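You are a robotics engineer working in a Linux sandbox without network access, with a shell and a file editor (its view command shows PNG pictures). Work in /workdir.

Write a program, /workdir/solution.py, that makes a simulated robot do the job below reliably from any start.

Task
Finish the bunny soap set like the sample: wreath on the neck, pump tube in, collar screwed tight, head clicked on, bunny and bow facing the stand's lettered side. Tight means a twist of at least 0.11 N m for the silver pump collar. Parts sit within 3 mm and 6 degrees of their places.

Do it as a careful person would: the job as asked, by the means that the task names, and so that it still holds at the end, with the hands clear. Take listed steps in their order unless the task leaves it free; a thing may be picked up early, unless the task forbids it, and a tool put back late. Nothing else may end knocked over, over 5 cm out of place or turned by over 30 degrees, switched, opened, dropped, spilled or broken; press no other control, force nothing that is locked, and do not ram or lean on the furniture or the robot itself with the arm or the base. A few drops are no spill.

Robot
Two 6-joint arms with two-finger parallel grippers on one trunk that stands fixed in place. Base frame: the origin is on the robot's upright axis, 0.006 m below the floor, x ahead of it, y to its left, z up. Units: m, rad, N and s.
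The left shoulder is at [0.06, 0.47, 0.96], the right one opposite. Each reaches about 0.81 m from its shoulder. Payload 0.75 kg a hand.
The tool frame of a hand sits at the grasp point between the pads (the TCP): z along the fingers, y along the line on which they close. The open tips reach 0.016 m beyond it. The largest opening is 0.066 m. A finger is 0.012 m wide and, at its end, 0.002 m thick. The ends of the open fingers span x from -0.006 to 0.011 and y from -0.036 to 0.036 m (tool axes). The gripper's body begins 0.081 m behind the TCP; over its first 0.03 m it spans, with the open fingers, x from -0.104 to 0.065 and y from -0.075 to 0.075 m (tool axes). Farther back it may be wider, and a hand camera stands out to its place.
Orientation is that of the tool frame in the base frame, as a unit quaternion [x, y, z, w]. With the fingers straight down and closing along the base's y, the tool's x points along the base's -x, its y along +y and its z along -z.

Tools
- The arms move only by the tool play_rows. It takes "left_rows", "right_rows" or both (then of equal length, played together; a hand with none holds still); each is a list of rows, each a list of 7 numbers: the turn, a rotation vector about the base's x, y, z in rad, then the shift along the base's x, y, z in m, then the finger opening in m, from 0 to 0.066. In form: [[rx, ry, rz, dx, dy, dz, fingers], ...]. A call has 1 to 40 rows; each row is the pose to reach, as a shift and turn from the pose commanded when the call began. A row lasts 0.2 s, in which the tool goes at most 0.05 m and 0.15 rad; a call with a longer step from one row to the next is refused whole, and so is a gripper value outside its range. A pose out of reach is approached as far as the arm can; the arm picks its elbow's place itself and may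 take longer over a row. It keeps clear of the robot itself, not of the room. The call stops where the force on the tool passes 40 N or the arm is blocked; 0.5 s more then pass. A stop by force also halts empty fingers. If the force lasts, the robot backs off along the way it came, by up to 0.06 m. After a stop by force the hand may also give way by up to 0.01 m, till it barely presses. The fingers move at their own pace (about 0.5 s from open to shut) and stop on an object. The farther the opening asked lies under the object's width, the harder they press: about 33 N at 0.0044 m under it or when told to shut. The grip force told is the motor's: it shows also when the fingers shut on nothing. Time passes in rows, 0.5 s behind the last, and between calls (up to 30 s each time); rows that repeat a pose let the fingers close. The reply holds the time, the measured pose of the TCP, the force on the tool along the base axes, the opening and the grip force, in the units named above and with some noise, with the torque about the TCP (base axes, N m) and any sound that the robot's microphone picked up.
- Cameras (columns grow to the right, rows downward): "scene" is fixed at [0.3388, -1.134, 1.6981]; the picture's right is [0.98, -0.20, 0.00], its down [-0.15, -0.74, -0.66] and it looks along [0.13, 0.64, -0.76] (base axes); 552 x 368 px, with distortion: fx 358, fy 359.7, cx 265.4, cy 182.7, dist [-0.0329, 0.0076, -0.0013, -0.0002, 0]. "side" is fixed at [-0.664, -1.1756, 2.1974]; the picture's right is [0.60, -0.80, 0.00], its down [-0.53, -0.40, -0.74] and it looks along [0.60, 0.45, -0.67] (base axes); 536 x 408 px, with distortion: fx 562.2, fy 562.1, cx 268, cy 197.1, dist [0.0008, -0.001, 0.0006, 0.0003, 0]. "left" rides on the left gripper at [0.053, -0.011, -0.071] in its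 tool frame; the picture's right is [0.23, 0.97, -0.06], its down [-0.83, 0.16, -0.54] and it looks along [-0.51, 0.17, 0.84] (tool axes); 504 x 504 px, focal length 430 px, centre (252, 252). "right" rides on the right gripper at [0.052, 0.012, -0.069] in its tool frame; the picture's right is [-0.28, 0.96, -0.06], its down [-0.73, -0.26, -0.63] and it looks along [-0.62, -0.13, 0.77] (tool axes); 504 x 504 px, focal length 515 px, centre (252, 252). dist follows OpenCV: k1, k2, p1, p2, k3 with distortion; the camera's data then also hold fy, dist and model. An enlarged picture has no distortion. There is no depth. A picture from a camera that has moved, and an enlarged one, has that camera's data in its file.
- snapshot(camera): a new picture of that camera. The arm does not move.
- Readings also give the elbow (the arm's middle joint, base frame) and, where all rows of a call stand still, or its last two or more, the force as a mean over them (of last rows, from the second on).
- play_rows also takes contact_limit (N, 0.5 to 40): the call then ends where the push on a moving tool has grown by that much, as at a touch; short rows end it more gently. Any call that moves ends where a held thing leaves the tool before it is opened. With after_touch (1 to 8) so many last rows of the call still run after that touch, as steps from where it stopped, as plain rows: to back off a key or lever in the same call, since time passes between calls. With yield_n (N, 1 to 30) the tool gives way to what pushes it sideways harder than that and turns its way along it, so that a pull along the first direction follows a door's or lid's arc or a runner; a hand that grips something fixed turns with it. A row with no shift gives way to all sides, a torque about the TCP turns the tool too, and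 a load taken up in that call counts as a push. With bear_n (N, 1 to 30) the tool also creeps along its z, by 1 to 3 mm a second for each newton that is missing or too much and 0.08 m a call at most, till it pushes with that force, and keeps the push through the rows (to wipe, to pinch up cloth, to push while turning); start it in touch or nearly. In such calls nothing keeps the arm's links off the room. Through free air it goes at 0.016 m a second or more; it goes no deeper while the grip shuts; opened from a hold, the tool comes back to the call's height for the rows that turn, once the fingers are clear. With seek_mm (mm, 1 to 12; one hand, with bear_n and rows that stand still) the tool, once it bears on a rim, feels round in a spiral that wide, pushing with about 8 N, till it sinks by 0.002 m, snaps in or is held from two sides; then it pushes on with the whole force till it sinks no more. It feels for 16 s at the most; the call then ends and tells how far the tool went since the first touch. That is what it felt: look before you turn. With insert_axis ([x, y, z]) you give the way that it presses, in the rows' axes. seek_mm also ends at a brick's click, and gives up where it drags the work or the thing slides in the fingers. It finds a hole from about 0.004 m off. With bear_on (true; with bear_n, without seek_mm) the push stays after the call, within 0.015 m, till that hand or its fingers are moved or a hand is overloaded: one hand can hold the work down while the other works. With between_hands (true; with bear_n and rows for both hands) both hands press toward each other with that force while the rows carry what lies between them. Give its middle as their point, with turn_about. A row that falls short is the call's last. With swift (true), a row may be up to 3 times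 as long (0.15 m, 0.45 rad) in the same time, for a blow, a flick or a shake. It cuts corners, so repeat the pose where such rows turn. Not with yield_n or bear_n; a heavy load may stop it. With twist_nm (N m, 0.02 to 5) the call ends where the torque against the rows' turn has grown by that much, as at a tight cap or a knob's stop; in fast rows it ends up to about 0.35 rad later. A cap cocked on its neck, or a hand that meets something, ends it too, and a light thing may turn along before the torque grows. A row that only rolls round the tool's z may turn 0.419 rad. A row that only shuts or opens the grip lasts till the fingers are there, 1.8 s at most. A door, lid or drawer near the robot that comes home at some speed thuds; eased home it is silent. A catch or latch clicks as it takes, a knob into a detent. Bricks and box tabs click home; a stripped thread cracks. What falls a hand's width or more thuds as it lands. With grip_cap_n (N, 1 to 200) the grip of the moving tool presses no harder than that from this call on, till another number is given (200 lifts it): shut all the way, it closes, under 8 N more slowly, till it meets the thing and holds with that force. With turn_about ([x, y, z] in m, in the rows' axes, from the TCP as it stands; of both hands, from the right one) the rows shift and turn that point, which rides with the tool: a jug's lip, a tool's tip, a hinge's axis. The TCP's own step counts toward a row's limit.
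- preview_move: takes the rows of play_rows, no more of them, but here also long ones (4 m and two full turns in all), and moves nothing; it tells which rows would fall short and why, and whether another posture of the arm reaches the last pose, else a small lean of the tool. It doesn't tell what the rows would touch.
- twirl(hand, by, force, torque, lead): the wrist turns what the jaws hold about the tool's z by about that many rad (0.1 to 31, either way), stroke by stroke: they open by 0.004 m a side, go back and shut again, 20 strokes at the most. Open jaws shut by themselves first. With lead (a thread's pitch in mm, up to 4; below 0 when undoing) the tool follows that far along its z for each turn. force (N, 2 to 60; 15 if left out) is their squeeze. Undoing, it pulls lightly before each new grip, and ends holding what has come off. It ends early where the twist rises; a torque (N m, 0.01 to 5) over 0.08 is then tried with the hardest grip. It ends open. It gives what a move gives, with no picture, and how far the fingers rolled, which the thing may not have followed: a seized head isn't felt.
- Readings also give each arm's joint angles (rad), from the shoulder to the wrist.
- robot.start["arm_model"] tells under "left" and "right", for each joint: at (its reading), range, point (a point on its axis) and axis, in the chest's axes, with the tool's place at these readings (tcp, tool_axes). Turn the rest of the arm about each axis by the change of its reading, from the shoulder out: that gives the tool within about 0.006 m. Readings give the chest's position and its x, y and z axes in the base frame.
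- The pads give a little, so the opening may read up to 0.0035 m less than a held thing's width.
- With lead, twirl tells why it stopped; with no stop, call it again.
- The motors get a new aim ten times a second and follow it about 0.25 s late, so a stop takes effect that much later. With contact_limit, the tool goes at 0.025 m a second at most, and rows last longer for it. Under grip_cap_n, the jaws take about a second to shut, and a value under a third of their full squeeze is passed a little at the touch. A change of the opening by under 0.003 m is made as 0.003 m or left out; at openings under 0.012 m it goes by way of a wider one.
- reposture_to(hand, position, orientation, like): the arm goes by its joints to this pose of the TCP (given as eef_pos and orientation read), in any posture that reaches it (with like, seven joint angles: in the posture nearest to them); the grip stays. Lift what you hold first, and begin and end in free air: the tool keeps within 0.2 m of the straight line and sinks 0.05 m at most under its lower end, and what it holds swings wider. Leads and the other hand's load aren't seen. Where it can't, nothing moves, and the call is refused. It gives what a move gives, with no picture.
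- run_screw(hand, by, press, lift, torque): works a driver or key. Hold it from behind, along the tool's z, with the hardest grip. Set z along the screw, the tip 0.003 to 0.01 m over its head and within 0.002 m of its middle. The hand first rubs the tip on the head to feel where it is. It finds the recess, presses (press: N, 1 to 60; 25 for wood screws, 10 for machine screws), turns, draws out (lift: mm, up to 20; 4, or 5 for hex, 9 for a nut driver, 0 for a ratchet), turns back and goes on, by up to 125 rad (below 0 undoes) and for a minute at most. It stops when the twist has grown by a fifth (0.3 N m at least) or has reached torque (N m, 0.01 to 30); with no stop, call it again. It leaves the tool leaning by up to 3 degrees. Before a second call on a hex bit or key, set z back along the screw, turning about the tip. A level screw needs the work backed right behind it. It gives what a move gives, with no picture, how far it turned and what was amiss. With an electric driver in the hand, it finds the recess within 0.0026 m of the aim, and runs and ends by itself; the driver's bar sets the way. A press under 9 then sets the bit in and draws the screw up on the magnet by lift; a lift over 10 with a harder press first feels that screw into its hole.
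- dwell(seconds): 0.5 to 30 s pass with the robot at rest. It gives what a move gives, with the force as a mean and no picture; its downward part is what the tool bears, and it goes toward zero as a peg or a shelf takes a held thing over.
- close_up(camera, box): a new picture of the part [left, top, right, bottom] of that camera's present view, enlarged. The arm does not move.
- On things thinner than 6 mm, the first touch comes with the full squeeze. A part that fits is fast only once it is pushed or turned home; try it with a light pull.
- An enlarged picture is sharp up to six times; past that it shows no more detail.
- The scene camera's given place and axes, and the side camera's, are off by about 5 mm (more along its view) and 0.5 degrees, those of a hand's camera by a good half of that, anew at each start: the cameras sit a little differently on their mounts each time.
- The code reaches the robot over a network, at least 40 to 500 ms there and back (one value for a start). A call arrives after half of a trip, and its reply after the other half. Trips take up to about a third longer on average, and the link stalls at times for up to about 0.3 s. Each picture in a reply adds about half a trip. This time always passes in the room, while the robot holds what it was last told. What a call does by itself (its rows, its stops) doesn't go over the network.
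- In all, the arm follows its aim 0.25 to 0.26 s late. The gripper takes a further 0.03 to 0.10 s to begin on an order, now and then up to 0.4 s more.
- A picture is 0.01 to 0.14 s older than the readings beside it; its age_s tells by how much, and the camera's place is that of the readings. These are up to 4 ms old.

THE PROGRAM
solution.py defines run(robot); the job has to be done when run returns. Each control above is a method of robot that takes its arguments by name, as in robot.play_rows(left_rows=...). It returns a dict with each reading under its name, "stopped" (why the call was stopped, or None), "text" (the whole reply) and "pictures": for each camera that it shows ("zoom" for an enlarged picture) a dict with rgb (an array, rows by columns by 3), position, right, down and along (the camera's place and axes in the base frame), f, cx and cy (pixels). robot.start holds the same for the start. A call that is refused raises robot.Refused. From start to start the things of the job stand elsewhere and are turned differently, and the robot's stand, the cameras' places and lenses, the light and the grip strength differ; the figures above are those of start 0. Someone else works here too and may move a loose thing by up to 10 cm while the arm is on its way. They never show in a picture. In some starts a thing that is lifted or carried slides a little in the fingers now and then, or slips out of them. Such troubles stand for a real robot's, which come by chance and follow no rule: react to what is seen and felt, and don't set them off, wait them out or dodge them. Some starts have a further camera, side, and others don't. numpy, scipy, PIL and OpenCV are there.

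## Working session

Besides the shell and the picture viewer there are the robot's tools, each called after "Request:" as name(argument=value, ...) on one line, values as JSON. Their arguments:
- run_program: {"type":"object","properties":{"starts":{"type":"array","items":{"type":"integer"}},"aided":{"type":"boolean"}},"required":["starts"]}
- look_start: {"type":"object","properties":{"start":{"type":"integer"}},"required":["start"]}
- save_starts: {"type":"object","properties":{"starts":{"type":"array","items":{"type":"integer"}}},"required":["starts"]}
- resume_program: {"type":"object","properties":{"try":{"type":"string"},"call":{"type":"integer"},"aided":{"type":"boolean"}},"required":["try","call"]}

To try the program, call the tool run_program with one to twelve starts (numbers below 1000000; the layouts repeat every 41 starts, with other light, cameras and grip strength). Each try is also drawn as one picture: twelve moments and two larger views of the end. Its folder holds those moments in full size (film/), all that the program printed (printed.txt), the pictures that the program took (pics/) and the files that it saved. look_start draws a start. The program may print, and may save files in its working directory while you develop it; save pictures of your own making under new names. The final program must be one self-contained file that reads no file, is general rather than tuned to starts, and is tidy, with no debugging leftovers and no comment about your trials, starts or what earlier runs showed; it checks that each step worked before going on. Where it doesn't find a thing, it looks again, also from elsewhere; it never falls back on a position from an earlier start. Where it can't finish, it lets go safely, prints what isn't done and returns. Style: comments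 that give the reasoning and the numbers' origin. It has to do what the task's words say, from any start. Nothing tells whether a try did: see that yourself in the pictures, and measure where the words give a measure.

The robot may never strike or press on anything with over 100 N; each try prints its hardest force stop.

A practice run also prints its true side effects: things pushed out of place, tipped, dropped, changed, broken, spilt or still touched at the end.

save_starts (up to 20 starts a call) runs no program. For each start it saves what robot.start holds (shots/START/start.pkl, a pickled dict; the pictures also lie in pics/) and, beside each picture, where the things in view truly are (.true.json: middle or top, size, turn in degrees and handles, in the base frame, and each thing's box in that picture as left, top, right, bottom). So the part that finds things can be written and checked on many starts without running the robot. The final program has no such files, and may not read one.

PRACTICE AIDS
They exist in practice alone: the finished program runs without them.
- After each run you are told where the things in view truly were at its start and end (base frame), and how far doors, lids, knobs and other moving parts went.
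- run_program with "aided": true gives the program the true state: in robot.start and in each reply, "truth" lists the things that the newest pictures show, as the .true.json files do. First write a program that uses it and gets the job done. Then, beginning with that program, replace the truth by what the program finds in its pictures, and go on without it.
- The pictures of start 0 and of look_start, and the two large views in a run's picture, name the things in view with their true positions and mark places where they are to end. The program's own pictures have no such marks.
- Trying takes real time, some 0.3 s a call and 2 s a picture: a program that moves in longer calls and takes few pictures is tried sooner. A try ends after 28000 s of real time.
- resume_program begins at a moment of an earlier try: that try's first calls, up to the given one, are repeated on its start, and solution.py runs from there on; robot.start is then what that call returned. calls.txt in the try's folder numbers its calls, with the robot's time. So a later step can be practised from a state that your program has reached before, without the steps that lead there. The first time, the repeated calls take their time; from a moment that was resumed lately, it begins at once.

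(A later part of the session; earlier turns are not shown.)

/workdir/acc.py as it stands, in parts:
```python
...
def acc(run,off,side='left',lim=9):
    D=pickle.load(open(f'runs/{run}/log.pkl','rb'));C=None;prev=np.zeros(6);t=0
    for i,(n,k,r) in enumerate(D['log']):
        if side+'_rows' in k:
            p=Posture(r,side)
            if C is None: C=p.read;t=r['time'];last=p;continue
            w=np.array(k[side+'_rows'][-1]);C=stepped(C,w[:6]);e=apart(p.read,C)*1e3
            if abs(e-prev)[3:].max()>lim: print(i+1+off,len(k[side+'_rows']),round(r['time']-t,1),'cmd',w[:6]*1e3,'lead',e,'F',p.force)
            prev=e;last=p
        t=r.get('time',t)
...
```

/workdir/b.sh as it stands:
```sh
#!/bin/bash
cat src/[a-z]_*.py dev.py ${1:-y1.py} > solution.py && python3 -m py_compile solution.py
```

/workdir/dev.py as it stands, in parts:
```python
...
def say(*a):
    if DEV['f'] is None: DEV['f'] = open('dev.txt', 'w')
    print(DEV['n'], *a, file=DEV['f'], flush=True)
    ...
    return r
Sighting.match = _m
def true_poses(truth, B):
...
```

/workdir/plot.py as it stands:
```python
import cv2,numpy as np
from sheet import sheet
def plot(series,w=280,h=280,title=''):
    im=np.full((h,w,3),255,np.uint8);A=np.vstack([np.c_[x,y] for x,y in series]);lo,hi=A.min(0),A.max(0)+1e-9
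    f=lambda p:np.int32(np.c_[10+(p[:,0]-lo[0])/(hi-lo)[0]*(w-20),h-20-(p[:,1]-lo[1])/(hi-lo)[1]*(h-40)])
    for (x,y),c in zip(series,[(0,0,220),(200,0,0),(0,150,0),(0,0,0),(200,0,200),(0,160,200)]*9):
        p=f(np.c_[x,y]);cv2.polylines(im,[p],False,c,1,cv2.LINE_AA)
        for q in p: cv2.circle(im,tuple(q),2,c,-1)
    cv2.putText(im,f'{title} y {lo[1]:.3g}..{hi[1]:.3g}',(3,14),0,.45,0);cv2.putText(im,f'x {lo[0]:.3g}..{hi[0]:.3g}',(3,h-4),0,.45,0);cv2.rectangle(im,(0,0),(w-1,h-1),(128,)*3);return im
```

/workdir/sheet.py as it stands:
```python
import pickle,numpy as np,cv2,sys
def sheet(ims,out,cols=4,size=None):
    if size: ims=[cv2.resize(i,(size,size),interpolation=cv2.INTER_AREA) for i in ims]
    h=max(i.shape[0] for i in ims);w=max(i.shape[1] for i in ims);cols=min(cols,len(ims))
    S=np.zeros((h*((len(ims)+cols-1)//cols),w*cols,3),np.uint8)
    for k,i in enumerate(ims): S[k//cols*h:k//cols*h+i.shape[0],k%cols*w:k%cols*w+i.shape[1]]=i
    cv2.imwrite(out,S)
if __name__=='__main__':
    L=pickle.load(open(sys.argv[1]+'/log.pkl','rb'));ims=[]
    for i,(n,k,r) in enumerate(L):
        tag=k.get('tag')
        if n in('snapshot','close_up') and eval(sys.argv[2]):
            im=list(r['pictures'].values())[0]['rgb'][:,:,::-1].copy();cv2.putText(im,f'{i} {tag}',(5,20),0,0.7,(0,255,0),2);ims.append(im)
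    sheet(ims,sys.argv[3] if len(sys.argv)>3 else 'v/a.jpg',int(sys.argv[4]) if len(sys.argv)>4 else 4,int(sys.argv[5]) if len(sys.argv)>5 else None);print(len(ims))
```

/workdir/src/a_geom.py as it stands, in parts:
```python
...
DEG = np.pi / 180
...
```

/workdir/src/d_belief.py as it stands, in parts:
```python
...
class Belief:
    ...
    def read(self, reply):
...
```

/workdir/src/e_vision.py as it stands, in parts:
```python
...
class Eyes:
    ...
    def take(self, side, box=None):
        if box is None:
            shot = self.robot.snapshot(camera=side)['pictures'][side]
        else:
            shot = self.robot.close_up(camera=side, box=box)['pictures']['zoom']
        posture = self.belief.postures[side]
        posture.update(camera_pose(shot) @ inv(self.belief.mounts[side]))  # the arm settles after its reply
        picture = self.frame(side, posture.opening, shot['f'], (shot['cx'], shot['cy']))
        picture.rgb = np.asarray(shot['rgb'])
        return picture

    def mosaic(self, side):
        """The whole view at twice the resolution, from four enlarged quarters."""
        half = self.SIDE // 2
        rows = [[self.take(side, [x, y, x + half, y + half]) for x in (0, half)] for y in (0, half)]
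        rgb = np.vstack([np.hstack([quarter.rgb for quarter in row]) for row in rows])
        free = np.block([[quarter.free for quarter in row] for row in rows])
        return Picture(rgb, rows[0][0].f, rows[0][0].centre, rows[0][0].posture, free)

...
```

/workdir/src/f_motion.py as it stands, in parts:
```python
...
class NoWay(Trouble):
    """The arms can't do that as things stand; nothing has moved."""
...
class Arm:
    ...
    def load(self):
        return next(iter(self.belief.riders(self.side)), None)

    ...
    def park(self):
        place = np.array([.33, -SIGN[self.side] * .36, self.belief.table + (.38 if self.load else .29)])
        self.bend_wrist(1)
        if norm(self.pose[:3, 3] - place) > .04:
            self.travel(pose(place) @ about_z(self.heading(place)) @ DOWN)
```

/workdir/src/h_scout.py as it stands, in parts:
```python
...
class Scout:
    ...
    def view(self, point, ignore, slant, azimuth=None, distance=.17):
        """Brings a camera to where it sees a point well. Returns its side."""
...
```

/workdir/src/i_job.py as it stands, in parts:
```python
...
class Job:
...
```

```bash
cd /workdir && cat src/c_*.py src/g_*.py
```

```text
# ----------------------------------------------------------------------------------------------
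# The arms' geometry (from robot.start['arm_model'])
# ----------------------------------------------------------------------------------------------

SIGN = {'left': -1, 'right': 1}  # the left arm counts its rolls the other way
OTHER = {'left': 'right', 'right': 'left'}
SHOULDER = {side: np.array([.06, -sign * .47, .96]) for side, sign in SIGN.items()}
UPPER_ARM, CRANK, FOREARM, HAND = .30594, .1974, .3, .2
# The joints' ranges less a margin. The elbow and the wrist also stay clear of their straight
# positions, where a small step of the tool needs a large one of the joints.
LOWEST = np.array([-1.2, -.9, .56, -1.9, .3, -2.95])
HIGHEST = np.array([1.75, 1.19, 2.6, 1.9, 2.14, 2.95])


def links(side, q):
    """The elbow's and the wrist's place, and the tool's pose, at the joint angles q."""
    s = SIGN[side]
    out = np.array([np.cos(q[0]), s * np.sin(q[0]), 0])
    elbow = SHOULDER[side] + UPPER_ARM * (out * np.sin(q[1] + CRANK) + UP * np.cos(q[1] + CRANK))
    R = rot((0, 0, s * q[0])) @ rot((0, q[1] + q[2], 0))
    wrist = elbow + FOREARM * R[:, 2]
    R = R @ rot((0, 0, s * q[3])) @ rot((0, q[4], 0)) @ rot((0, 0, s * q[5]))
    return elbow, wrist, pose(wrist + HAND * R[:, 2], R)


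def forward(side, q):
    return links(side, q)[2]


def inverse(side, T, bent=1):
    """The joint angles that give the tool's pose T, with the elbow up and the wrist bent down (1)
    or up (-1); None if it is too far."""
    s = SIGN[side]
    wrist = T[:3, 3] - HAND * T[:3, 2] - SHOULDER[side]
    reach, heading = norm(wrist), np.arctan2(wrist[1], wrist[0])
    if not .1 < reach < UPPER_ARM + FOREARM:
        return None
    bend = np.arccos((reach ** 2 - UPPER_ARM ** 2 - FOREARM ** 2) / (2 * UPPER_ARM * FOREARM))
    lean = np.arccos(wrist[2] / reach) - np.arctan2(FOREARM * np.sin(bend), UPPER_ARM + FOREARM * np.cos(bend))
    R = (rot((0, 0, heading)) @ rot((0, lean + bend, 0))).T @ T[:3, :3]
    return np.array([s * heading, lean - CRANK, bend + CRANK, s * np.arctan2(bent * R[1, 2], bent * R[0, 2]),
                     bent * tilt_of(R), s * np.arctan2(bent * R[2, 1], -bent * R[2, 0])])


def arm_jacobian(side, q):
    T = forward(side, q)
    return np.transpose([apart(T, forward(side, q + step)) / 1e-5 for step in np.eye(6) * 1e-5])


class Posture:
    """What a reply tells of one arm."""

    def __init__(self, reply, side):
        self.side = side
        self.q = np.delete(np.array(reply[side + '_joint angles'], float), 2)  # the third is a dummy
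        self.update(pose(reply[side + '_eef_pos'], Rotation.from_quat(reply[side + '_orientation']).as_matrix()))
        self.opening, self.squeeze = reply[side + '_opening'], reply[side + '_gripper_force']
        self.force, self.torque = np.array(reply[side + '_contact_force']), np.array(reply[side + '_wrist_torque'])

    def update(self, read):
        self.read = read
        self.finer = inv(forward(self.side, self.q)) @ read  # the pose is read finer than the joints


def camera_pose(picture):
    axes = np.transpose([picture['right'], picture['down'], picture['along']])
    return pose(picture['position'], Rotation.from_matrix(axes).as_matrix())


# ----------------------------------------------------------------------------------------------
# Choosing grasps, places and viewpoints
# ----------------------------------------------------------------------------------------------

HEADINGS = np.arange(24) * 15 * DEG
PITCHES = np.arange(-4, 6) * 12 * DEG  # the hand leans toward its camera (+) or away from it
ALL_ROUND = range(24)

# Height of the fingers' ends and of what they pass on the way down (nominal mm), squeeze (N), and the
# width between the pads for each of the HEADINGS at which loops and spout are out of the way.
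Grip = namedtuple('Grip', 'tips top force widths')
GRIPS = {
    'wreath': Grip(1, 12, 8, dict.fromkeys(ALL_ROUND, 58.4)),
    'tube': Grip(5, 37, 12, dict.fromkeys(ALL_ROUND, 14.8)),
    'collar': Grip(5, 16, 15, dict.fromkeys(ALL_ROUND, 33.3)),
    'bow': Grip(2, 14, 8, {6: 23, 18: 23, 0: 29.3, 12: 29.3}),
    'head': Grip(5, 18, 15, dict.fromkeys((23, 0, 1, 11, 12, 13), 22)),
    'soap': Grip(10, 20, 6, {0: 35.4, 12: 35.4, 6: 50, 18: 50}),
    'bottle': Grip(116.5, NECK_TOP, 30, dict.fromkeys(ALL_ROUND, 25.2)),
}
HARD = 200  # the grip_cap_n that lifts the cap
STOPOVER = 3  # the cost of setting a part down on its way
LEEWAY = 3.5 * MM  # between an open finger and the part

# Heights over its place (nominal mm) at which a part is about to meet a rim, 5 mm before it does,
# and how well it has to be centred there (mm).
GATES = {'wreath': [(27, .4)], 'tube': [(122, 1.5), (36, .5)], 'collar': [(49, 1.5), (13, .4)],
         'bow': [(38, 1.5), (16, .4)], 'head': [(11, .3)], 'soap': [(12, .4)], 'bottle': [(11, .4)]}

# Where a part is to go: on what, at which pose (a function, as the belief keeps improving), and
# by which of the HEADINGS it may be turned from that.
Target = namedtuple('Target', 'onto at turns')
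Move = namedtuple('Move', 'cost side heading pitch turn')


def leaning(heading, pitch):
    return about_z(heading) @ about_y(-pitch) @ DOWN


class Planner:
    """Rates the ways to do a step. A cost of 1 is about as bad as a hand that leans by 30 degrees."""

    def __init__(self, belief, arms):
        self.belief, self.arms = belief, arms
        self.handle = 'bottle'  # the topmost part that is fast on the bottle

    def grip(self, name):
        if name != 'bottle' or self.handle == 'bottle':
            return GRIPS[name]
        grip, height = GRIPS[self.handle], SEATS[self.handle][1][2]
        return grip._replace(tips=grip.tips + height, top=max(grip.top + height, 163), force=HARD)

    def width(self, name, heading):
        return self.grip(name).widths[heading] * self.belief.mm

    def opening(self, name, heading=0):
        return min(self.width(name, heading) + 2 * LEEWAY, WIDEST)

    def lift(self, name):
        return max(GATES[name][0][0] * self.belief.mm + .01, .03)

    def grasp(self, name, heading, pitch):
        """The tool's pose in the part's axes: the middle of the pads' ends on the part's axis."""
        G = leaning(HEADINGS[heading], PITCHES[pitch]) @ pose(-np.array([3.2, 0, 14]) * MM)
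        lowest = moved(G, np.array(finger(1, 0, 16)) * MM)[:, 2].min()
        middle = -3.1 if name == 'bow' and heading in (0, 12) else 0  # between ring and knot
        return pose(np.array([0, middle, self.grip(name).tips]) * self.belief.mm - UP * lowest) @ G

    def side_hold(self, place, heading):
        """Round the belly. Any lower, and the camera would sweep the table; any higher or steeper,
        and the bracket would be in the way of the hand that screws."""
        return pose(place) @ self.belief.up(76) @ leaning(heading, 80 * DEG) @ pose(-np.array([3.2, 0, 12]) * MM)

    def strain(self, obstacles, poses, points, bent=1):
        """The cost of working between these poses: of little room, and of joints near their ends."""
        qs = [self.arms[obstacles.side].reaches(T, bent=bent) for T in poses]
        if any(q is None for q in qs) or np.ptp(qs, axis=0).max() > 1.5:
            return np.inf
        gaps = np.min([obstacles.gaps(T, q, points) for T, q in zip(poses, qs)], 0)
        angles = np.array(qs) * [1, 1, 1, 1, bent, 1]
        near_end = np.maximum(1 - np.minimum(angles - LOWEST, HIGHEST - angles).min(0) / .25, 0)
        near_end[2] += max(1.05 - angles[:, 2].min(), 0) * 2  # a nearly straight elbow moves in jerks
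        return np.sum(8 * np.exp(-gaps / (4 * MM))) + np.sum(near_end ** 2) if gaps.min() > -MM else np.inf

    def costs(self, name, T, turns=(0,)):
        """Of each turn, arm, heading and pitch, with the part at the pose T and turned so."""
        costs, known = np.full((len(turns), 2, len(HEADINGS), len(PITCHES)), np.inf), {}
        for k, side in enumerate(SIGN):
            obstacles = Obstacles(self.belief, side, self.belief.family(name), alone=True)
            for (n, turn), (heading, width) in itertools.product(enumerate(turns), self.grip(name).widths.items()):
                alike = side, (turn + heading) % len(HEADINGS), width
                if alike not in known:
                    points = hand_points(self.opening(name, heading))
                    tools = [T @ about_z(HEADINGS[turn]) @ self.grasp(name, heading, pitch)
                             for pitch in range(len(PITCHES))]
                    known[alike] = [self.strain(obstacles, [A, raised(A, self.lift(name))], points) for A in tools]
                costs[n, k, heading] = known[alike]
        return costs

    def carry(self, name, here, there, turns):
        """The best Move from the costs where the part is to the costs of the turns where it goes."""
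        widths = np.array([self.grip(name).widths.get(heading, np.inf) for heading in ALL_ROUND])
        own = (PITCHES / (30 * DEG)) ** 2 + 2 * (widths > widths.min())[:, None]
        if name == 'bow':  # leaning toward the front, the fingers would crush the loops
            own[np.outer(np.sin(HEADINGS), PITCHES) > .01] = np.inf
        total = here + own + there
        turn, side, heading, pitch = np.unravel_index(total.argmin(), total.shape)
        return Move(total.min(), list(SIGN)[side], heading, pitch, turns[turn])

    def on_table(self, place, yaw=0., turns=(0,)):
        return Target(None, lambda: pose((*place[:2], self.belief.table), (0, 0, yaw)), turns)

    def spots(self, name):
        """Free places on the table for a part, and the room that it has at each."""
        belief = self.belief
        grid = np.mgrid[.2:.6:.01, -.4:.4:.01].reshape(2, -1).T
        places = np.c_[grid, np.full(len(grid), belief.table)]
        places = places[outside(ConvexHull(belief.ground), places) < -.01]
        obstacles = Obstacles(belief, 'left', belief.family(name))
        room = np.min([obstacles.distances(places + UP * height).min(0) for height in (.003, .04)], 0)
        room -= BULK[name][name == 'bottle'][3] * belief.mm
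        return places[room > .005], room[room > .005]

    def choose(self, name, target, held=None):
        """The next Move toward a target, and where it ends: at the target, or on the table for the
        other hand or another grasp to take over. `held` is the Move with which a hand holds it."""
        belief = self.belief
        if held:
            here = np.full((2, len(HEADINGS), len(PITCHES)), np.inf)
            here[list(SIGN).index(held.side), held.heading, held.pitch] = 0
        else:
            here = self.costs(name, belief.where(name))[0]
        there = self.costs(name, target.at(), target.turns)
        move = self.carry(name, here, there, target.turns)
        best = move.cost, move, target
        if move.cost > here.min() + there.min() + STOPOVER and name != 'tube':  # the tube doesn't stand by itself
            best = min([best, *self.stopovers(name, here, there, target.turns)], key=lambda option: option[0])
        if best[0] == np.inf:
            raise NoWay(f'no way to take the {name} to its place')
        return best[1:]

    def stopovers(self, name, here, there, turns):
        """The likeliest places for setting a part down on its way, as (cost, first Move, Target)."""
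        belief = self.belief
        places, room = self.spots(name)
        sides = [list(SIGN)[costs.min((1, 2)).argmin()] for costs in (here, there.min(0))]
        far = [np.maximum(norm((places - SHOULDER[side])[:, :2], axis=1) - .53, 0) for side in sides]
        promise = sum(far) / .04 + 4 * np.exp(-room / .012) + norm(places - belief.where(name)[:3, 3], axis=1)
        obstacles = Obstacles(belief, 'left', belief.family(name))
        for _ in range(8):
            if not np.isfinite(promise).any():
                return
            place = places[promise.argmin()]
            promise[norm(places - place, axis=1) < .025] = np.inf
            spot = self.costs(name, pose(place), ALL_ROUND)
            for turn in ALL_ROUND:
                target = self.on_table(place, turns=(turn,))
                gap = obstacles.distances(moved(pose(place, UP * HEADINGS[turn]), bulk_points(name) * belief.mm)).min()
                first = self.carry(name, here, spot[[turn]], target.turns)
                second = self.carry(name, spot[turn], there, turns)
                if gap > 4 * MM:
                    yield STOPOVER + first.cost + second.cost + 8 * np.exp(-gap / (4 * MM)), first, target

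    def bench(self, side):
        """Where the bottle should stand for this hand to work on it from straight above while the
        other holds it, and from which heading that one comes. The place is None if it can stay."""
        belief = self.belief
        ignore = belief.family('bottle') + ['tube', 'collar']  # these will be on the bottle by then
        above, beside = (Obstacles(belief, s, ignore, alone=True) for s in (side, OTHER[side]))
        points = hand_points(WIDEST)

        def rated(place):
            tools = [pose(place) @ leaning(self.arms[side].heading(place) + turn, 0) for turn in (-2.4, -.8, .8, 2.4)]
            cost = max(self.strain(above, [belief.up(z) @ T for z in (136, 205)], points) for T in tools)
            headings = self.arms[OTHER[side]].heading(place) + np.arange(-5, 6) * .14
            if cost == np.inf:
                return cost, None
            holds = [self.side_hold(place, heading) for heading in headings]
            costs = [self.strain(beside, [T @ pose(-UP * back) for back in (0, .035, .07)], points, -1) for T in holds]
            costs += abs(headings - headings.mean())
            return cost + costs.min(), headings[costs.argmin()]

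        best = (*rated(belief.where('bottle')[:3, 3]), None)
        if best[0] > 4 and belief.parent['tube'] != 'bottle':
            for place, room in zip(*self.spots('bottle')):
                extra = 4 + 8 * np.exp(-room / (5 * MM))
                if extra < best[0]:
                    cost, heading = rated(place)
                    best = min(best, (cost + extra, heading, place), key=lambda option: option[0])
        if best[0] == np.inf:
            raise NoWay('no place where both hands can get at the bottle')
        return best[2], best[1]

    def viewpoints(self, point, ignore, slant, azimuth=None, distance=.17):
        """(Arm, pose) from which a free hand's camera sees a point between its open fingers, the
        best first: looking `slant` away from straight down and, if given, toward `azimuth`."""
        options = []
        for arm in [arm for arm in self.arms.values() if not arm.load]:
            eye = self.belief.mount(arm.side)[:3, 3]
            ray = unit(TIPS - eye)
            obstacles = Obstacles(self.belief, arm.side, alone=not self.arms[OTHER[arm.side]].load)
            for heading, pitch, farther in itertools.product(HEADINGS, PITCHES, (1, 1.4, 2)):
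                T = pose(point) @ leaning(heading, pitch) @ pose(-eye - ray * distance * farther)
                q, along = arm.reaches(T, bent=1), T[:3, :3] @ ray
                if q is not None:
                    toward = np.arctan2(along[1], along[0]) if azimuth is None else azimuth
                    cost = 4 * norm(along - leaning(toward, slant)[:3, 2]) + farther + .15 * norm(q - arm.q)
                    options.append((cost, arm, obstacles, T, q, moved(T, eye)))
        things, points = Obstacles(self.belief, 'left', ignore), hand_points(WIDEST)
        for _, arm, obstacles, T, q, eye in sorted(options, key=lambda option: option[0]):
            sight = np.linspace(point, eye, 25)
            if (things.distances(sight[4:]).min() > .012 and obstacles.other.query(sight)[0].min() > .035
                    and obstacles.gaps(T, q, points).min() > .025 and moved(T, TIPS)[2] > self.belief.table + .04):
                yield arm, T
```

```bash
cd /workdir && cat > y2.py <<'EOF'
@harness
def run(robot):
    job = Job(robot); s = job.scout
    for place, slant, azimuth in STATIONS:
        try: side = s.view(np.r_[place, job.belief.table], list(SEARCH), slant * DEG, azimuth * DEG, .42)
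        except NoWay as e: say('noway', e); continue
        job.eyes.mosaic(side)
    for a in job.arms.values(): a.park()
EOF
./b.sh y2.py; cat lib.py lay.py s.sh ed.py | head -80
```

```text
import os;os.environ['OMP_NUM_THREADS']='1'
import glob,pickle,sys,time
for f in sorted(glob.glob('/workdir/src/[a-z]_*.py')): exec(compile(open(f).read(),f,'exec'))
np.set_printoptions(precision=1,suppress=True,linewidth=200)
from sheet import sheet
from plot import plot
import json,glob,numpy as np,cv2
from sheet import sheet
T={}
for s in range(20):
    T[s]={}
    for f in glob.glob(f'shots/{s}/pics/*.true.json'):
        for t in json.load(open(f))['things']: T[s][t['name']]=t
if __name__=='__main__':
  ims=[]
  for s in T:
    im=np.full((300,400,3),255,np.uint8);f=lambda x,y:(int((.62-y)*400),int((.85-x)*400))
    for sg in(1,-1): cv2.circle(im,f(.06,.47*sg),int(.55*400),(200,200,200))
    for n,t in T[s].items():
        h=t['foot_top_z'][1]-.76;c=(0,0,255) if h>.07 else (200,100,0)
        cv2.polylines(im,[np.int32([f(*(p/1e3)) for p in cv2.boxPoints((np.array(t['centre'][:2])*1e3,np.array(t['size'][:2])*1e3,t['yaw']))])],True,c,1,cv2.LINE_AA)
        if n.split()[-1] not in('lid','cap','tray','pack','holder'): cv2.putText(im,n.split()[-1][:3],np.array(f(*t['centre'][:2]))+[-9,3],0,.35,(0,0,0),1,cv2.LINE_AA)
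    cv2.putText(im,str(s),(5,290),0,.6,0);cv2.rectangle(im,(0,0),(399,299),0);ims.append(im)
  sheet(ims,'v/a.png',4)
#!/bin/bash
# s.sh run: short summary
r=$1; echo "== $r $(tail -1 $r/dev.txt | cut -c1-16)"; grep "error\|recover\|FAILED\|heard\|reach, \|stopped" $r/dev.txt | grep -v "torque grew" | cut -c1-200 | awk '/error/{gsub(/[()]/,"");printf "%s:%s %.1f/%.0f ",$1,$4,$(NF-1),$NF;next}{print}'; echo; grep -B${2:-0} "Traceback" $r/dev.txt | cut -c1-120 | head -${2:-0}
import glob
def F(f): return glob.glob(f'/workdir/src/{f}_*.py')[0] if len(f)==1 else f
def sub(f,a,b,n=1):
    f=F(f);s=open(f).read();assert s.count(a)==n or (n==0 and a in s),(f,a,s.count(a));open(f,'w').write(s.replace(a,b))
def cut(f,a,b,new):
    """replace from a up to (not including) b; b=None: to the end"""
    f=F(f);s=open(f).read();assert s.count(a)==1,(f,a,s.count(a));i=s.index(a);j=len(s) if b is None else s.index(b,i+1);open(f,'w').write(s[:i]+new+s[j:])
```

Request:
run_program(starts=[41,42,43,44,45,46,47,48,49,52], aided=true)

```text
start 41: the program ran to its end; ended at 91 s after 84 calls; force stops 0; side effects: none; picture: runs/026_start41/film.png
truly, at the start (base frame, m): marble soap stand middle [0.512, 0.01, 0.773], turned -104.0 degrees; small bunny bottle middle [0.54, 0.134, 0.824], turned 108.0 degrees; paper rose wreath middle [0.468, 0.151, 0.771], turned -148.0 degrees; white pump tube middle [0.507, 0.276, 0.842], turned 143.0 degrees; purple satin bow middle [0.383, -0.092, 0.771], turned -163.0 degrees; oval guest soap middle [0.418, -0.035, 0.775], turned 36.0 degrees; silver pump collar middle [0.402, 0.157, 0.773], turned -159.0 degrees; silver pump head middle [0.346, -0.249, 0.774], turned 128.0 degrees; sample soap set middle [0.464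, -0.21, 0.859], turned -97.0 degrees; tall pump holder middle [0.507, 0.276, 0.821], turned -107.0 degrees; flat paintbrush middle [0.647, -0.218, 0.769], turned 27.0 degrees
truly, at the end (base frame, m): marble soap stand middle [0.512, 0.01, 0.773], turned -104.0 degrees; small bunny bottle middle [0.54, 0.134, 0.824], turned 108.0 degrees; paper rose wreath middle [0.468, 0.151, 0.771], turned -148.0 degrees; white pump tube middle [0.507, 0.276, 0.842], turned 143.0 degrees; purple satin bow middle [0.383, -0.092, 0.771], turned -163.0 degrees; oval guest soap middle [0.418, -0.035, 0.775], turned 36.0 degrees; silver pump collar middle [0.402, 0.157, 0.773], turned -159.0 degrees; silver pump head middle [0.346, -0.249, 0.774], turned 128.0 degrees; tall pump holder middle [0.507, 0.276, 0.821], turned -107.0 degrees; sample soap set middle [0.464, -0.21, 0.859], turned -97.0 degrees; glitter jar lid middle [0.602, 0.531, 0.874], turned -45.0 degrees; glitter jar middle [0.602, 0.531, 0.821], turned -45.0 degrees; sealed sequin box middle [0.632, 0.303, 0.781], turned -96.0 degrees; black plastic tray middle [0.632, 0.303, 0.771], turned -96.0 degrees; paint bottle middle [0.733, 0.408, 0.954], turned -12.0 degrees

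start 42: the program ran to its end; ended at 119 s after 85 calls; force stops 0; side effects: none; picture: runs/026_start42/film.png
truly, at the start (base frame, m): marble soap stand middle [0.479, 0.028, 0.776], turned -75.0 degrees; small bunny bottle middle [0.453, 0.182, 0.83], turned 12.0 degrees; paper rose wreath middle [0.339, 0.148, 0.773], turned -119.0 degrees; white pump tube middle [0.414, 0.297, 0.849], turned -40.0 degrees; purple satin bow middle [0.326, 0.07, 0.774], turned 126.0 degrees; oval guest soap middle [0.35, -0.027, 0.778], turned -69.0 degrees; silver pump collar middle [0.329, -0.245, 0.776], turned 47.0 degrees; silver pump head middle [0.33, -0.142, 0.777], turned -97.0 degrees; sample soap set middle [0.425, -0.195, 0.868], turned -71.0 degrees; tall pump holder middle [0.414, 0.297, 0.827], turned -75.0 degrees; flat paintbrush middle [0.671, -0.142, 0.772], turned -24.0 degrees; scalloped paper plate middle [0.639, 0.172, 0.817], turned -66.0 degrees
truly, at the end (base frame, m): marble soap stand middle [0.479, 0.028, 0.776], turned -75.0 degrees; small bunny bottle middle [0.453, 0.182, 0.83], turned 12.0 degrees; paper rose wreath middle [0.339, 0.148, 0.773], turned -119.0 degrees; white pump tube middle [0.414, 0.297, 0.849], turned -40.0 degrees; purple satin bow middle [0.326, 0.07, 0.774], turned 126.0 degrees; oval guest soap middle [0.35, -0.027, 0.778], turned -69.0 degrees; silver pump collar middle [0.329, -0.245, 0.776], turned 47.0 degrees; silver pump head middle [0.33, -0.142, 0.777], turned -97.0 degrees; tall pump holder middle [0.414, 0.297, 0.827], turned -75.0 degrees; glitter jar lid middle [0.446, 0.521, 0.879], turned -34.0 degrees; glitter jar middle [0.446, 0.521, 0.825], turned -34.0 degrees; sample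 soap set middle [0.425, -0.195, 0.868], turned -71.0 degrees; paint bottle cap middle [0.626, 0.502, 1.001], turned -29.0 degrees; paint bottle middle [0.626, 0.502, 0.957], turned -29.0 degrees; paint bottle cap middle [0.679, 0.49, 1.001], turned 8.0 degrees; sealed sequin box middle [0.591, 0.366, 0.783], turned -101.0 degrees

start 43: the program ran to its end; ended at 98 s after 85 calls; force stops 0; side effects: none; picture: runs/026_start43/film.png
truly, at the start (base frame, m): marble soap stand middle [0.43, 0.099, 0.767], turned 177.0 degrees; small bunny bottle middle [0.276, 0.285, 0.824], turned -85.0 degrees; paper rose wreath middle [0.31, 0.168, 0.764], turned -133.0 degrees; white pump tube middle [0.388, 0.273, 0.844], turned 82.0 degrees; purple satin bow middle [0.297, -0.001, 0.765], turned 52.0 degrees; oval guest soap middle [0.313, -0.071, 0.769], turned 108.0 degrees; silver pump collar middle [0.333, -0.173, 0.767], turned -158.0 degrees; silver pump head middle [0.325, 0.05, 0.768], turned -77.0 degrees; tall pump holder middle [0.388, 0.273, 0.821], turned -74.0 degrees; sample soap set middle [0.422, -0.071, 0.863], turned -87.0 degrees; scalloped paper plate middle [0.571, 0.294, 0.807], turned -62.0 degrees; sealed sequin box middle [0.478, 0.454, 0.774], turned -54.0 degrees; black plastic tray middle [0.478, 0.454, 0.764], turned -54.0 degrees; flat paintbrush middle [0.58, -0.013, 0.763], turned -12.0 degrees; gel pen middle [0.71, 0.27, 0.763], turned 97.0 degrees; printed paper napkin middle [0.688, 0.455, 0.81], its own corners [[0.59, 0.392, 0.805], [0.752, 0.361, 0.798], [0.786, 0.518, 0.81], [0.624, 0.552, 0.811]], 100% lying open
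truly, at the end (base frame, m): marble soap stand middle [0.43, 0.099, 0.767], turned 177.0 degrees; small bunny bottle middle [0.276, 0.285, 0.824], turned -85.0 degrees; paper rose wreath middle [0.31, 0.168, 0.764], turned -133.0 degrees; white pump tube middle [0.388, 0.273, 0.844], turned 82.0 degrees; purple satin bow middle [0.297, -0.001, 0.765], turned 52.0 degrees; oval guest soap middle [0.313, -0.071, 0.769], turned 108.0 degrees; silver pump collar middle [0.333, -0.173, 0.767], turned -158.0 degrees; silver pump head middle [0.325, 0.05, 0.768], turned -77.0 degrees; tall pump holder middle [0.388, 0.273, 0.821], turned -74.0 degrees; sealed sequin box middle [0.478, 0.454, 0.774], turned -54.0 degrees; black plastic tray middle [0.478, 0.454, 0.764], turned -54.0 degrees; scalloped paper plate middle [0.571, 0.294, 0.807], turned -62.0 degrees; sample soap set middle [0.422, -0.071, 0.863], turned -87.0 degrees; paint bottle middle [0.558, 0.594, 0.812], turned 116.0 degrees; white craft case lid middle [0.674, 0.468, 0.805], turned to -0.0 degrees (shut 0.0, open 105.0); printed paper napkin middle [0.688, 0.455, 0.81], its own corners [[0.59, 0.392, 0.805], [0.752, 0.361, 0.798], [0.786, 0.518, 0.81], [0.624, 0.552, 0.811]], 100% lying open
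truly, parts that move: white craft case lid turns from 0 (shut) to 105 (open) degrees: -0 at the start, -0 to -0 on the way, -0 at the end

start 44: the program ran to its end; ended at 123 s after 86 calls; force stops 0; side effects: none; picture: runs/026_start44/film.png
truly, at the start (base frame, m): marble soap stand middle [0.428, 0.046, 0.77], turned 160.0 degrees; small bunny bottle middle [0.494, 0.203, 0.821], turned -44.0 degrees; paper rose wreath middle [0.327, -0.046, 0.768], turned 179.0 degrees; white pump tube middle [0.372, 0.276, 0.839], turned -128.0 degrees; purple satin bow middle [0.323, 0.037, 0.769], turned 113.0 degrees; oval guest soap middle [0.407, 0.155, 0.772], turned 71.0 degrees; silver pump collar middle [0.484, 0.142, 0.77], turned -121.0 degrees; silver pump head middle [0.314, 0.158, 0.771], turned -130.0 degrees; tall pump holder middle [0.372, 0.276, 0.819], turned -90.0 degrees; sample soap set middle [0.436, -0.108, 0.856], turned -96.0 degrees; scalloped paper plate middle [0.635, 0.202, 0.812], turned -72.0 degrees; sealed sequin box middle [0.524, 0.416, 0.778], turned -40.0 degrees; wrapped napkin pack middle [0.662, 0.21, 0.809], turned -71.0 degrees; black plastic tray middle [0.524, 0.416, 0.769], turned -40.0 degrees; flat paintbrush middle [0.601, -0.102, 0.767], turned -12.0 degrees; marble paperweight middle [0.696, 0.241, 0.787], turned -96.0 degrees
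truly, at the end (base frame, m): marble soap stand middle [0.428, 0.046, 0.77], turned 160.0 degrees; small bunny bottle middle [0.494, 0.203, 0.821], turned -44.0 degrees; paper rose wreath middle [0.327, -0.046, 0.768], turned 179.0 degrees; white pump tube middle [0.372, 0.276, 0.839], turned -128.0 degrees; purple satin bow middle [0.323, 0.037, 0.769], turned 113.0 degrees; oval guest soap middle [0.407, 0.155, 0.772], turned 71.0 degrees; silver pump collar middle [0.484, 0.142, 0.77], turned -121.0 degrees; silver pump head middle [0.314, 0.158, 0.771], turned -130.0 degrees; tall pump holder middle [0.372, 0.276, 0.819], turned -90.0 degrees; sealed sequin box middle [0.524, 0.416, 0.778], turned -40.0 degrees; black plastic tray middle [0.524, 0.416, 0.769], turned -40.0 degrees; sample soap set middle [0.436, -0.108, 0.856], turned -96.0 degrees; paint bottle cap middle [0.659, 0.46, 0.861], turned -30.0 degrees; paint bottle middle [0.713, 0.455, 0.952], turned 16.0 degrees; paint bottle middle [0.659, 0.46, 0.817], turned -30.0 degrees; scalloped paper plate middle [0.635, 0.202, 0.812], turned -72.0 degrees

start 45: the program ran to its end; ended at 93 s after 84 calls; force stops 0; side effects: none; picture: runs/026_start45/film.png
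truly, at the start (base frame, m): marble soap stand middle [0.507, 0.114, 0.766], turned -21.0 degrees; small bunny bottle middle [0.367, 0.227, 0.824], turned -58.0 degrees; paper rose wreath middle [0.285, 0.253, 0.763], turned -26.0 degrees; white pump tube middle [0.361, 0.394, 0.843], turned -2.0 degrees; purple satin bow middle [0.357, 0.023, 0.764], turned -58.0 degrees; oval guest soap middle [0.35, -0.057, 0.768], turned 8.0 degrees; silver pump collar middle [0.316, 0.182, 0.766], turned -88.0 degrees; silver pump head middle [0.341, 0.112, 0.767], turned -85.0 degrees; sample soap set middle [0.442, -0.094, 0.864], turned -87.0 degrees; tall pump holder middle [0.361, 0.394, 0.821], turned -94.0 degrees; paint bottle cap middle [0.579, 0.631, 0.991], turned -12.0 degrees; sealed sequin box middle [0.515, 0.45, 0.774], turned -124.0 degrees; glitter jar lid middle [0.39, 0.628, 0.869], turned -116.0 degrees; scalloped paper plate middle [0.612, 0.291, 0.805], turned -61.0 degrees; black plastic tray middle [0.515, 0.45, 0.763], turned -124.0 degrees; paint bottle middle [0.579, 0.631, 0.946], turned -12.0 degrees
truly, at the end (base frame, m): marble soap stand middle [0.507, 0.114, 0.766], turned -21.0 degrees; small bunny bottle middle [0.367, 0.227, 0.824], turned -58.0 degrees; paper rose wreath middle [0.285, 0.253, 0.763], turned -26.0 degrees; white pump tube middle [0.361, 0.394, 0.843], turned -2.0 degrees; purple satin bow middle [0.357, 0.023, 0.764], turned -58.0 degrees; oval guest soap middle [0.35, -0.057, 0.768], turned 8.0 degrees; silver pump collar middle [0.316, 0.182, 0.766], turned -88.0 degrees; silver pump head middle [0.341, 0.112, 0.767], turned -85.0 degrees; tall pump holder middle [0.361, 0.394, 0.821], turned -94.0 degrees;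 glitter jar lid middle [0.39, 0.628, 0.869], turned -116.0 degrees; sealed sequin box middle [0.515, 0.45, 0.774], turned -124.0 degrees; black plastic tray middle [0.515, 0.45, 0.763], turned -124.0 degrees; glitter jar middle [0.39, 0.628, 0.815], turned -116.0 degrees; paint bottle cap middle [0.579, 0.631, 0.991], turned -12.0 degrees; scalloped paper plate middle [0.612, 0.291, 0.805], turned -61.0 degrees; paint bottle middle [0.579, 0.631, 0.946], turned -12.0 degrees

start 46: the program ran to its end; ended at 104 s after 84 calls; force stops 0; side effects: none; picture: runs/026_start46/film.png
truly, at the start (base frame, m): marble soap stand middle [0.486, -0.007, 0.777], turned -113.0 degrees; small bunny bottle middle [0.447, 0.151, 0.837], turned -74.0 degrees; paper rose wreath middle [0.375, -0.051, 0.775], turned -85.0 degrees; white pump tube middle [0.408, 0.25, 0.857], turned 108.0 degrees; purple satin bow middle [0.396, 0.058, 0.776], turned 104.0 degrees; oval guest soap middle [0.517, 0.126, 0.779], turned -102.0 degrees; silver pump collar middle [0.337, 0.073, 0.777], turned 73.0 degrees; silver pump head middle [0.33, -0.219, 0.778], turned 134.0 degrees; sample soap set middle [0.445, -0.19, 0.877], turned -97.0 degrees; tall pump holder middle [0.408, 0.25, 0.833], turned -100.0 degrees; sealed sequin box middle [0.547, 0.341, 0.783], turned -79.0 degrees; flat paintbrush middle [0.586, -0.278, 0.772], turned -45.0 degrees; black plastic tray middle [0.547, 0.341, 0.774], turned -79.0 degrees; glitter jar lid middle [0.509, 0.466, 0.893], turned -49.0 degrees; scalloped paper plate middle [0.666, 0.098, 0.817], turned -72.0 degrees; glitter jar middle [0.509, 0.466, 0.833], turned -49.0 degrees
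truly, at the end (base frame, m): marble soap stand middle [0.486, -0.007, 0.777], turned -113.0 degrees; small bunny bottle middle [0.447, 0.151, 0.837], turned -74.0 degrees; paper rose wreath middle [0.375, -0.051, 0.775], turned -85.0 degrees; white pump tube middle [0.408, 0.25, 0.857], turned 108.0 degrees; purple satin bow middle [0.396, 0.058, 0.776], turned 104.0 degrees; oval guest soap middle [0.517, 0.126, 0.779], turned -102.0 degrees; silver pump collar middle [0.337, 0.073, 0.777], turned 73.0 degrees; silver pump head middle [0.33, -0.219, 0.778], turned 134.0 degrees; glitter jar lid middle [0.509, 0.466, 0.893], turned -49.0 degrees; tall pump holder middle [0.408, 0.25, 0.833], turned -100.0 degrees; glitter jar middle [0.509, 0.466, 0.833], turned -49.0 degrees; sample soap set middle [0.445, -0.19, 0.877], turned -97.0 degrees; sealed sequin box middle [0.547, 0.341, 0.783], turned -79.0 degrees; black plastic tray middle [0.547, 0.341, 0.774], turned -79.0 degrees; paint bottle cap middle [0.685, 0.433, 1.002], turned -27.0 degrees; paint bottle middle [0.685, 0.433, 0.958], turned -27.0 degrees

start 47: the program ran to its end; ended at 82 s after 85 calls; force stops 0; side effects: none; picture: runs/026_start47/film.png
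truly, at the start (base frame, m): marble soap stand middle [0.5, 0.062, 0.769], turned -80.0 degrees; small bunny bottle middle [0.405, 0.314, 0.824], turned -57.0 degrees; paper rose wreath middle [0.376, 0.059, 0.767], turned 175.0 degrees; white pump tube middle [0.477, 0.225, 0.843], turned -69.0 degrees; purple satin bow middle [0.369, 0.141, 0.768], turned 0.0 degrees; oval guest soap middle [0.383, -0.02, 0.771], turned 59.0 degrees; silver pump collar middle [0.416, -0.202, 0.769], turned -165.0 degrees; silver pump head middle [0.357, -0.114, 0.77], turned -133.0 degrees; sample soap set middle [0.497, -0.154, 0.862], turned -89.0 degrees; tall pump holder middle [0.477, 0.225, 0.821], turned -98.0 degrees; glitter jar lid middle [0.476, 0.505, 0.871], turned -49.0 degrees
truly, at the end (base frame, m): marble soap stand middle [0.5, 0.062, 0.769], turned -80.0 degrees; small bunny bottle middle [0.405, 0.314, 0.824], turned -57.0 degrees; paper rose wreath middle [0.376, 0.059, 0.767], turned 175.0 degrees; white pump tube middle [0.477, 0.225, 0.843], turned -69.0 degrees; purple satin bow middle [0.369, 0.141, 0.768], turned 0.0 degrees; oval guest soap middle [0.383, -0.02, 0.771], turned 59.0 degrees; silver pump collar middle [0.416, -0.202, 0.769], turned -165.0 degrees; silver pump head middle [0.357, -0.114, 0.77], turned -133.0 degrees; glitter jar lid middle [0.476, 0.505, 0.871], turned -49.0 degrees; tall pump holder middle [0.477, 0.225, 0.821], turned -98.0 degrees; glitter jar middle [0.476, 0.505, 0.818], turned -49.0 degrees; paint bottle cap middle [0.626, 0.51, 0.995], turned -6.0 degrees; paint bottle middle [0.626, 0.51, 0.95], turned -6.0 degrees; sample soap set middle [0.497, -0.154, 0.862], turned -89.0 degrees; sealed sequin box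 middle [0.587, 0.364, 0.777], turned -76.0 degrees; paint bottle cap middle [0.626, 0.51, 0.86], turned -15.0 degrees

start 48: the program ran to its end; ended at 111 s after 86 calls; force stops 0; side effects: none; picture: runs/026_start48/film.png
truly, at the start (base frame, m): marble soap stand middle [0.514, 0.055, 0.777], turned -94.0 degrees; small bunny bottle middle [0.477, 0.179, 0.832], turned -68.0 degrees; paper rose wreath middle [0.361, 0.125, 0.774], turned -169.0 degrees; white pump tube middle [0.383, 0.324, 0.851], turned 117.0 degrees; purple satin bow middle [0.392, -0.025, 0.775], turned 170.0 degrees; oval guest soap middle [0.407, -0.228, 0.779], turned 31.0 degrees; silver pump collar middle [0.418, -0.077, 0.777], turned -3.0 degrees; silver pump head middle [0.414, 0.086, 0.778], turned -172.0 degrees; sample soap set middle [0.535, -0.175, 0.87], turned -87.0 degrees; tall pump holder middle [0.383, 0.324, 0.829], turned -100.0 degrees; sealed sequin box middle [0.559, 0.362, 0.785], turned -87.0 degrees; flat paintbrush middle [0.677, -0.189, 0.772], turned -30.0 degrees; black plastic tray middle [0.559, 0.362, 0.775], turned -87.0 degrees
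truly, at the end (base frame, m): marble soap stand middle [0.514, 0.055, 0.777], turned -94.0 degrees; small bunny bottle middle [0.477, 0.179, 0.832], turned -68.0 degrees; paper rose wreath middle [0.361, 0.125, 0.774], turned -169.0 degrees; white pump tube middle [0.383, 0.324, 0.851], turned 117.0 degrees; purple satin bow middle [0.392, -0.025, 0.775], turned 170.0 degrees; oval guest soap middle [0.407, -0.228, 0.779], turned 31.0 degrees; silver pump collar middle [0.418, -0.077, 0.777], turned -3.0 degrees; silver pump head middle [0.414, 0.086, 0.778], turned -172.0 degrees; tall pump holder middle [0.383, 0.324, 0.829], turned -100.0 degrees; glitter jar lid middle [0.512, 0.537, 0.891], turned -143.0 degrees; glitter jar middle [0.512, 0.537, 0.832], turned -143.0 degrees; sealed sequin box middle [0.559, 0.362, 0.785], turned -87.0 degrees; black plastic tray middle [0.559, 0.362, 0.775], turned -87.0 degrees; sample soap set middle [0.535, -0.175, 0.87], turned -87.0 degrees; paint bottle cap middle [0.671, 0.486, 1.002], turned -26.0 degrees; paint bottle middle [0.671, 0.486, 0.957], turned -26.0 degrees

start 49: the program ran to its end; ended at 85 s after 85 calls; force stops 0; side effects: none; picture: runs/026_start49/film.png
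truly, at the start (base frame, m): marble soap stand middle [0.456, 0.016, 0.765], turned -101.0 degrees; small bunny bottle middle [0.481, 0.127, 0.818], turned -74.0 degrees; paper rose wreath middle [0.381, 0.193, 0.763], turned -108.0 degrees; white pump tube middle [0.443, 0.285, 0.835], turned 116.0 degrees; purple satin bow middle [0.37, -0.038, 0.764], turned 115.0 degrees; oval guest soap middle [0.369, -0.233, 0.767], turned 5.0 degrees; silver pump collar middle [0.337, 0.098, 0.765], turned -69.0 degrees; silver pump head middle [0.338, -0.154, 0.766], turned 136.0 degrees; tall pump holder middle [0.443, 0.285, 0.815], turned -87.0 degrees; sample soap set middle [0.496, -0.149, 0.854], turned -89.0 degrees; glitter jar lid middle [0.516, 0.497, 0.883], turned -137.0 degrees; sealed sequin box middle [0.561, 0.372, 0.773], turned -129.0 degrees; black plastic tray middle [0.561, 0.372, 0.763], turned -129.0 degrees; glitter jar middle [0.516, 0.497, 0.822], turned -137.0 degrees; paint bottle cap middle [0.664, 0.497, 0.991], turned -18.0 degrees; scalloped paper plate middle [0.678, 0.17, 0.806], turned -66.0 degrees
truly, at the end (base frame, m): marble soap stand middle [0.456, 0.016, 0.765], turned -101.0 degrees; small bunny bottle middle [0.481, 0.127, 0.818], turned -74.0 degrees; paper rose wreath middle [0.381, 0.193, 0.763], turned -108.0 degrees; white pump tube middle [0.443, 0.285, 0.835], turned 116.0 degrees; purple satin bow middle [0.37, -0.038, 0.764], turned 115.0 degrees; oval guest soap middle [0.369, -0.233, 0.767], turned 5.0 degrees; silver pump collar middle [0.337, 0.098, 0.765], turned -69.0 degrees; silver pump head middle [0.338, -0.154, 0.766], turned 136.0 degrees; tall pump holder middle [0.443, 0.285, 0.815], turned -87.0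 degrees; glitter jar lid middle [0.516, 0.497, 0.883], turned -137.0 degrees; glitter jar middle [0.516, 0.497, 0.822], turned -137.0 degrees; sealed sequin box middle [0.561, 0.372, 0.773], turned -129.0 degrees; paint bottle cap middle [0.664, 0.497, 0.991], turned -18.0 degrees; sample soap set middle [0.496, -0.149, 0.854], turned -89.0 degrees; black plastic tray middle [0.561, 0.372, 0.763], turned -129.0 degrees; paint bottle middle [0.664, 0.497, 0.947], turned -18.0 degrees

start 52: the program ran to its end; ended at 86 s after 84 calls; force stops 0; side effects: none; picture: runs/026_start52/film.png
truly, at the start (base frame, m): marble soap stand middle [0.456, -0.111, 0.775], turned 7.0 degrees; small bunny bottle middle [0.446, 0.202, 0.827], turned 81.0 degrees; paper rose wreath middle [0.421, 0.12, 0.773], turned -97.0 degrees; white pump tube middle [0.536, 0.114, 0.844], turned -21.0 degrees; purple satin bow middle [0.508, -0.011, 0.774], turned 3.0 degrees; oval guest soap middle [0.409, -0.235, 0.777], turned 100.0 degrees; silver pump collar middle [0.414, 0.046, 0.775], turned -107.0 degrees; silver pump head middle [0.466, 0.064, 0.776], turned 173.0 degrees; sample soap set middle [0.49, -0.258, 0.862], turned -99.0 degrees; tall pump holder middle [0.563, 0.116, 0.824], turned -105.0 degrees; glitter jar lid middle [0.599, 0.385, 0.889], turned -96.0 degrees; glitter jar middle [0.599, 0.385, 0.83], turned -96.0 degrees; sealed sequin box middle [0.692, 0.254, 0.783], turned -128.0 degrees; scalloped paper plate middle [0.713, 0.067, 0.816], turned -73.0 degrees; black plastic tray middle [0.692, 0.254, 0.773], turned -128.0 degrees; paint bottle middle [0.718, 0.369, 0.956], turned -23.0 degrees
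truly, at the end (base frame, m): marble soap stand middle [0.456, -0.111, 0.775], turned 7.0 degrees; small bunny bottle middle [0.446, 0.202, 0.827], turned 81.0 degrees; paper rose wreath middle [0.421, 0.12, 0.773], turned -97.0 degrees; white pump tube middle [0.536, 0.114, 0.844], turned -21.0 degrees; purple satin bow middle [0.508, -0.011, 0.774], turned 3.0 degrees; oval guest soap middle [0.409, -0.235, 0.777], turned 100.0 degrees; silver pump collar middle [0.414, 0.046, 0.775], turned -107.0 degrees; silver pump head middle [0.466, 0.064, 0.776], turned 173.0 degrees; sample soap set middle [0.49, -0.258, 0.862], turned -99.0 degrees; glitter jar lid middle [0.599, 0.385, 0.889], turned -96.0 degrees; glitter jar middle [0.599, 0.385, 0.83], turned -96.0 degrees; paint bottle middle [0.718, 0.369, 0.956], turned -23.0 degrees; tall pump holder middle [0.563, 0.116, 0.824], turned -105.0 degrees; paint bottle cap middle [0.718, 0.369, 0.866], turned -32.0 degrees; paint bottle cap middle [0.772, 0.363, 1.001], turned 14.0 degrees
```

```bash
cd /workdir; cat > rp.py <<'EOF'
# replay of survey runs: gives the job and its mosaics
from lib import *
exec(open('dev.py').read().replace("Sighting.match = _m",""));say=lambda *a:None
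def replay(run):
    d=pickle.load(open(f'{run}/log.pkl','rb'));log=d['log'];st=dict(i=0)
    class R:
        start=d['start'];Refused=KeyError
        def close_up(s,**k): st['i']+=1;return log[st['i']-1][2]
    job=Job(R())
    def view(*a):
        while st['i']<len(log) and log[st['i']][0]!='close_up': job.belief.read(log[st['i']][2]);st['i']+=1
        if st['i']>=len(log): raise NoWay('end')
        st['n']=st.get('n',0)+1
        return log[st['i']][1]['camera']
    job.scout.view=view;job.st=st
    return job
EOF
python3 - <<'EOF'
from rp import *
job=replay('runs/026_start44');ims=[]
for k in range(12):
    s=job.scout.view();p=job.eyes.mosaic(s);im=cv2.resize(p.rgb[:,:,::-1],(400,400),interpolation=cv2.INTER_AREA);cv2.putText(im,f'{k}{s[0]}',(5,20),0,.7,(0,0,255),2);ims.append(im)
sheet(ims,'v/a.jpg',4)
EOF
```

```text
(no output)
```

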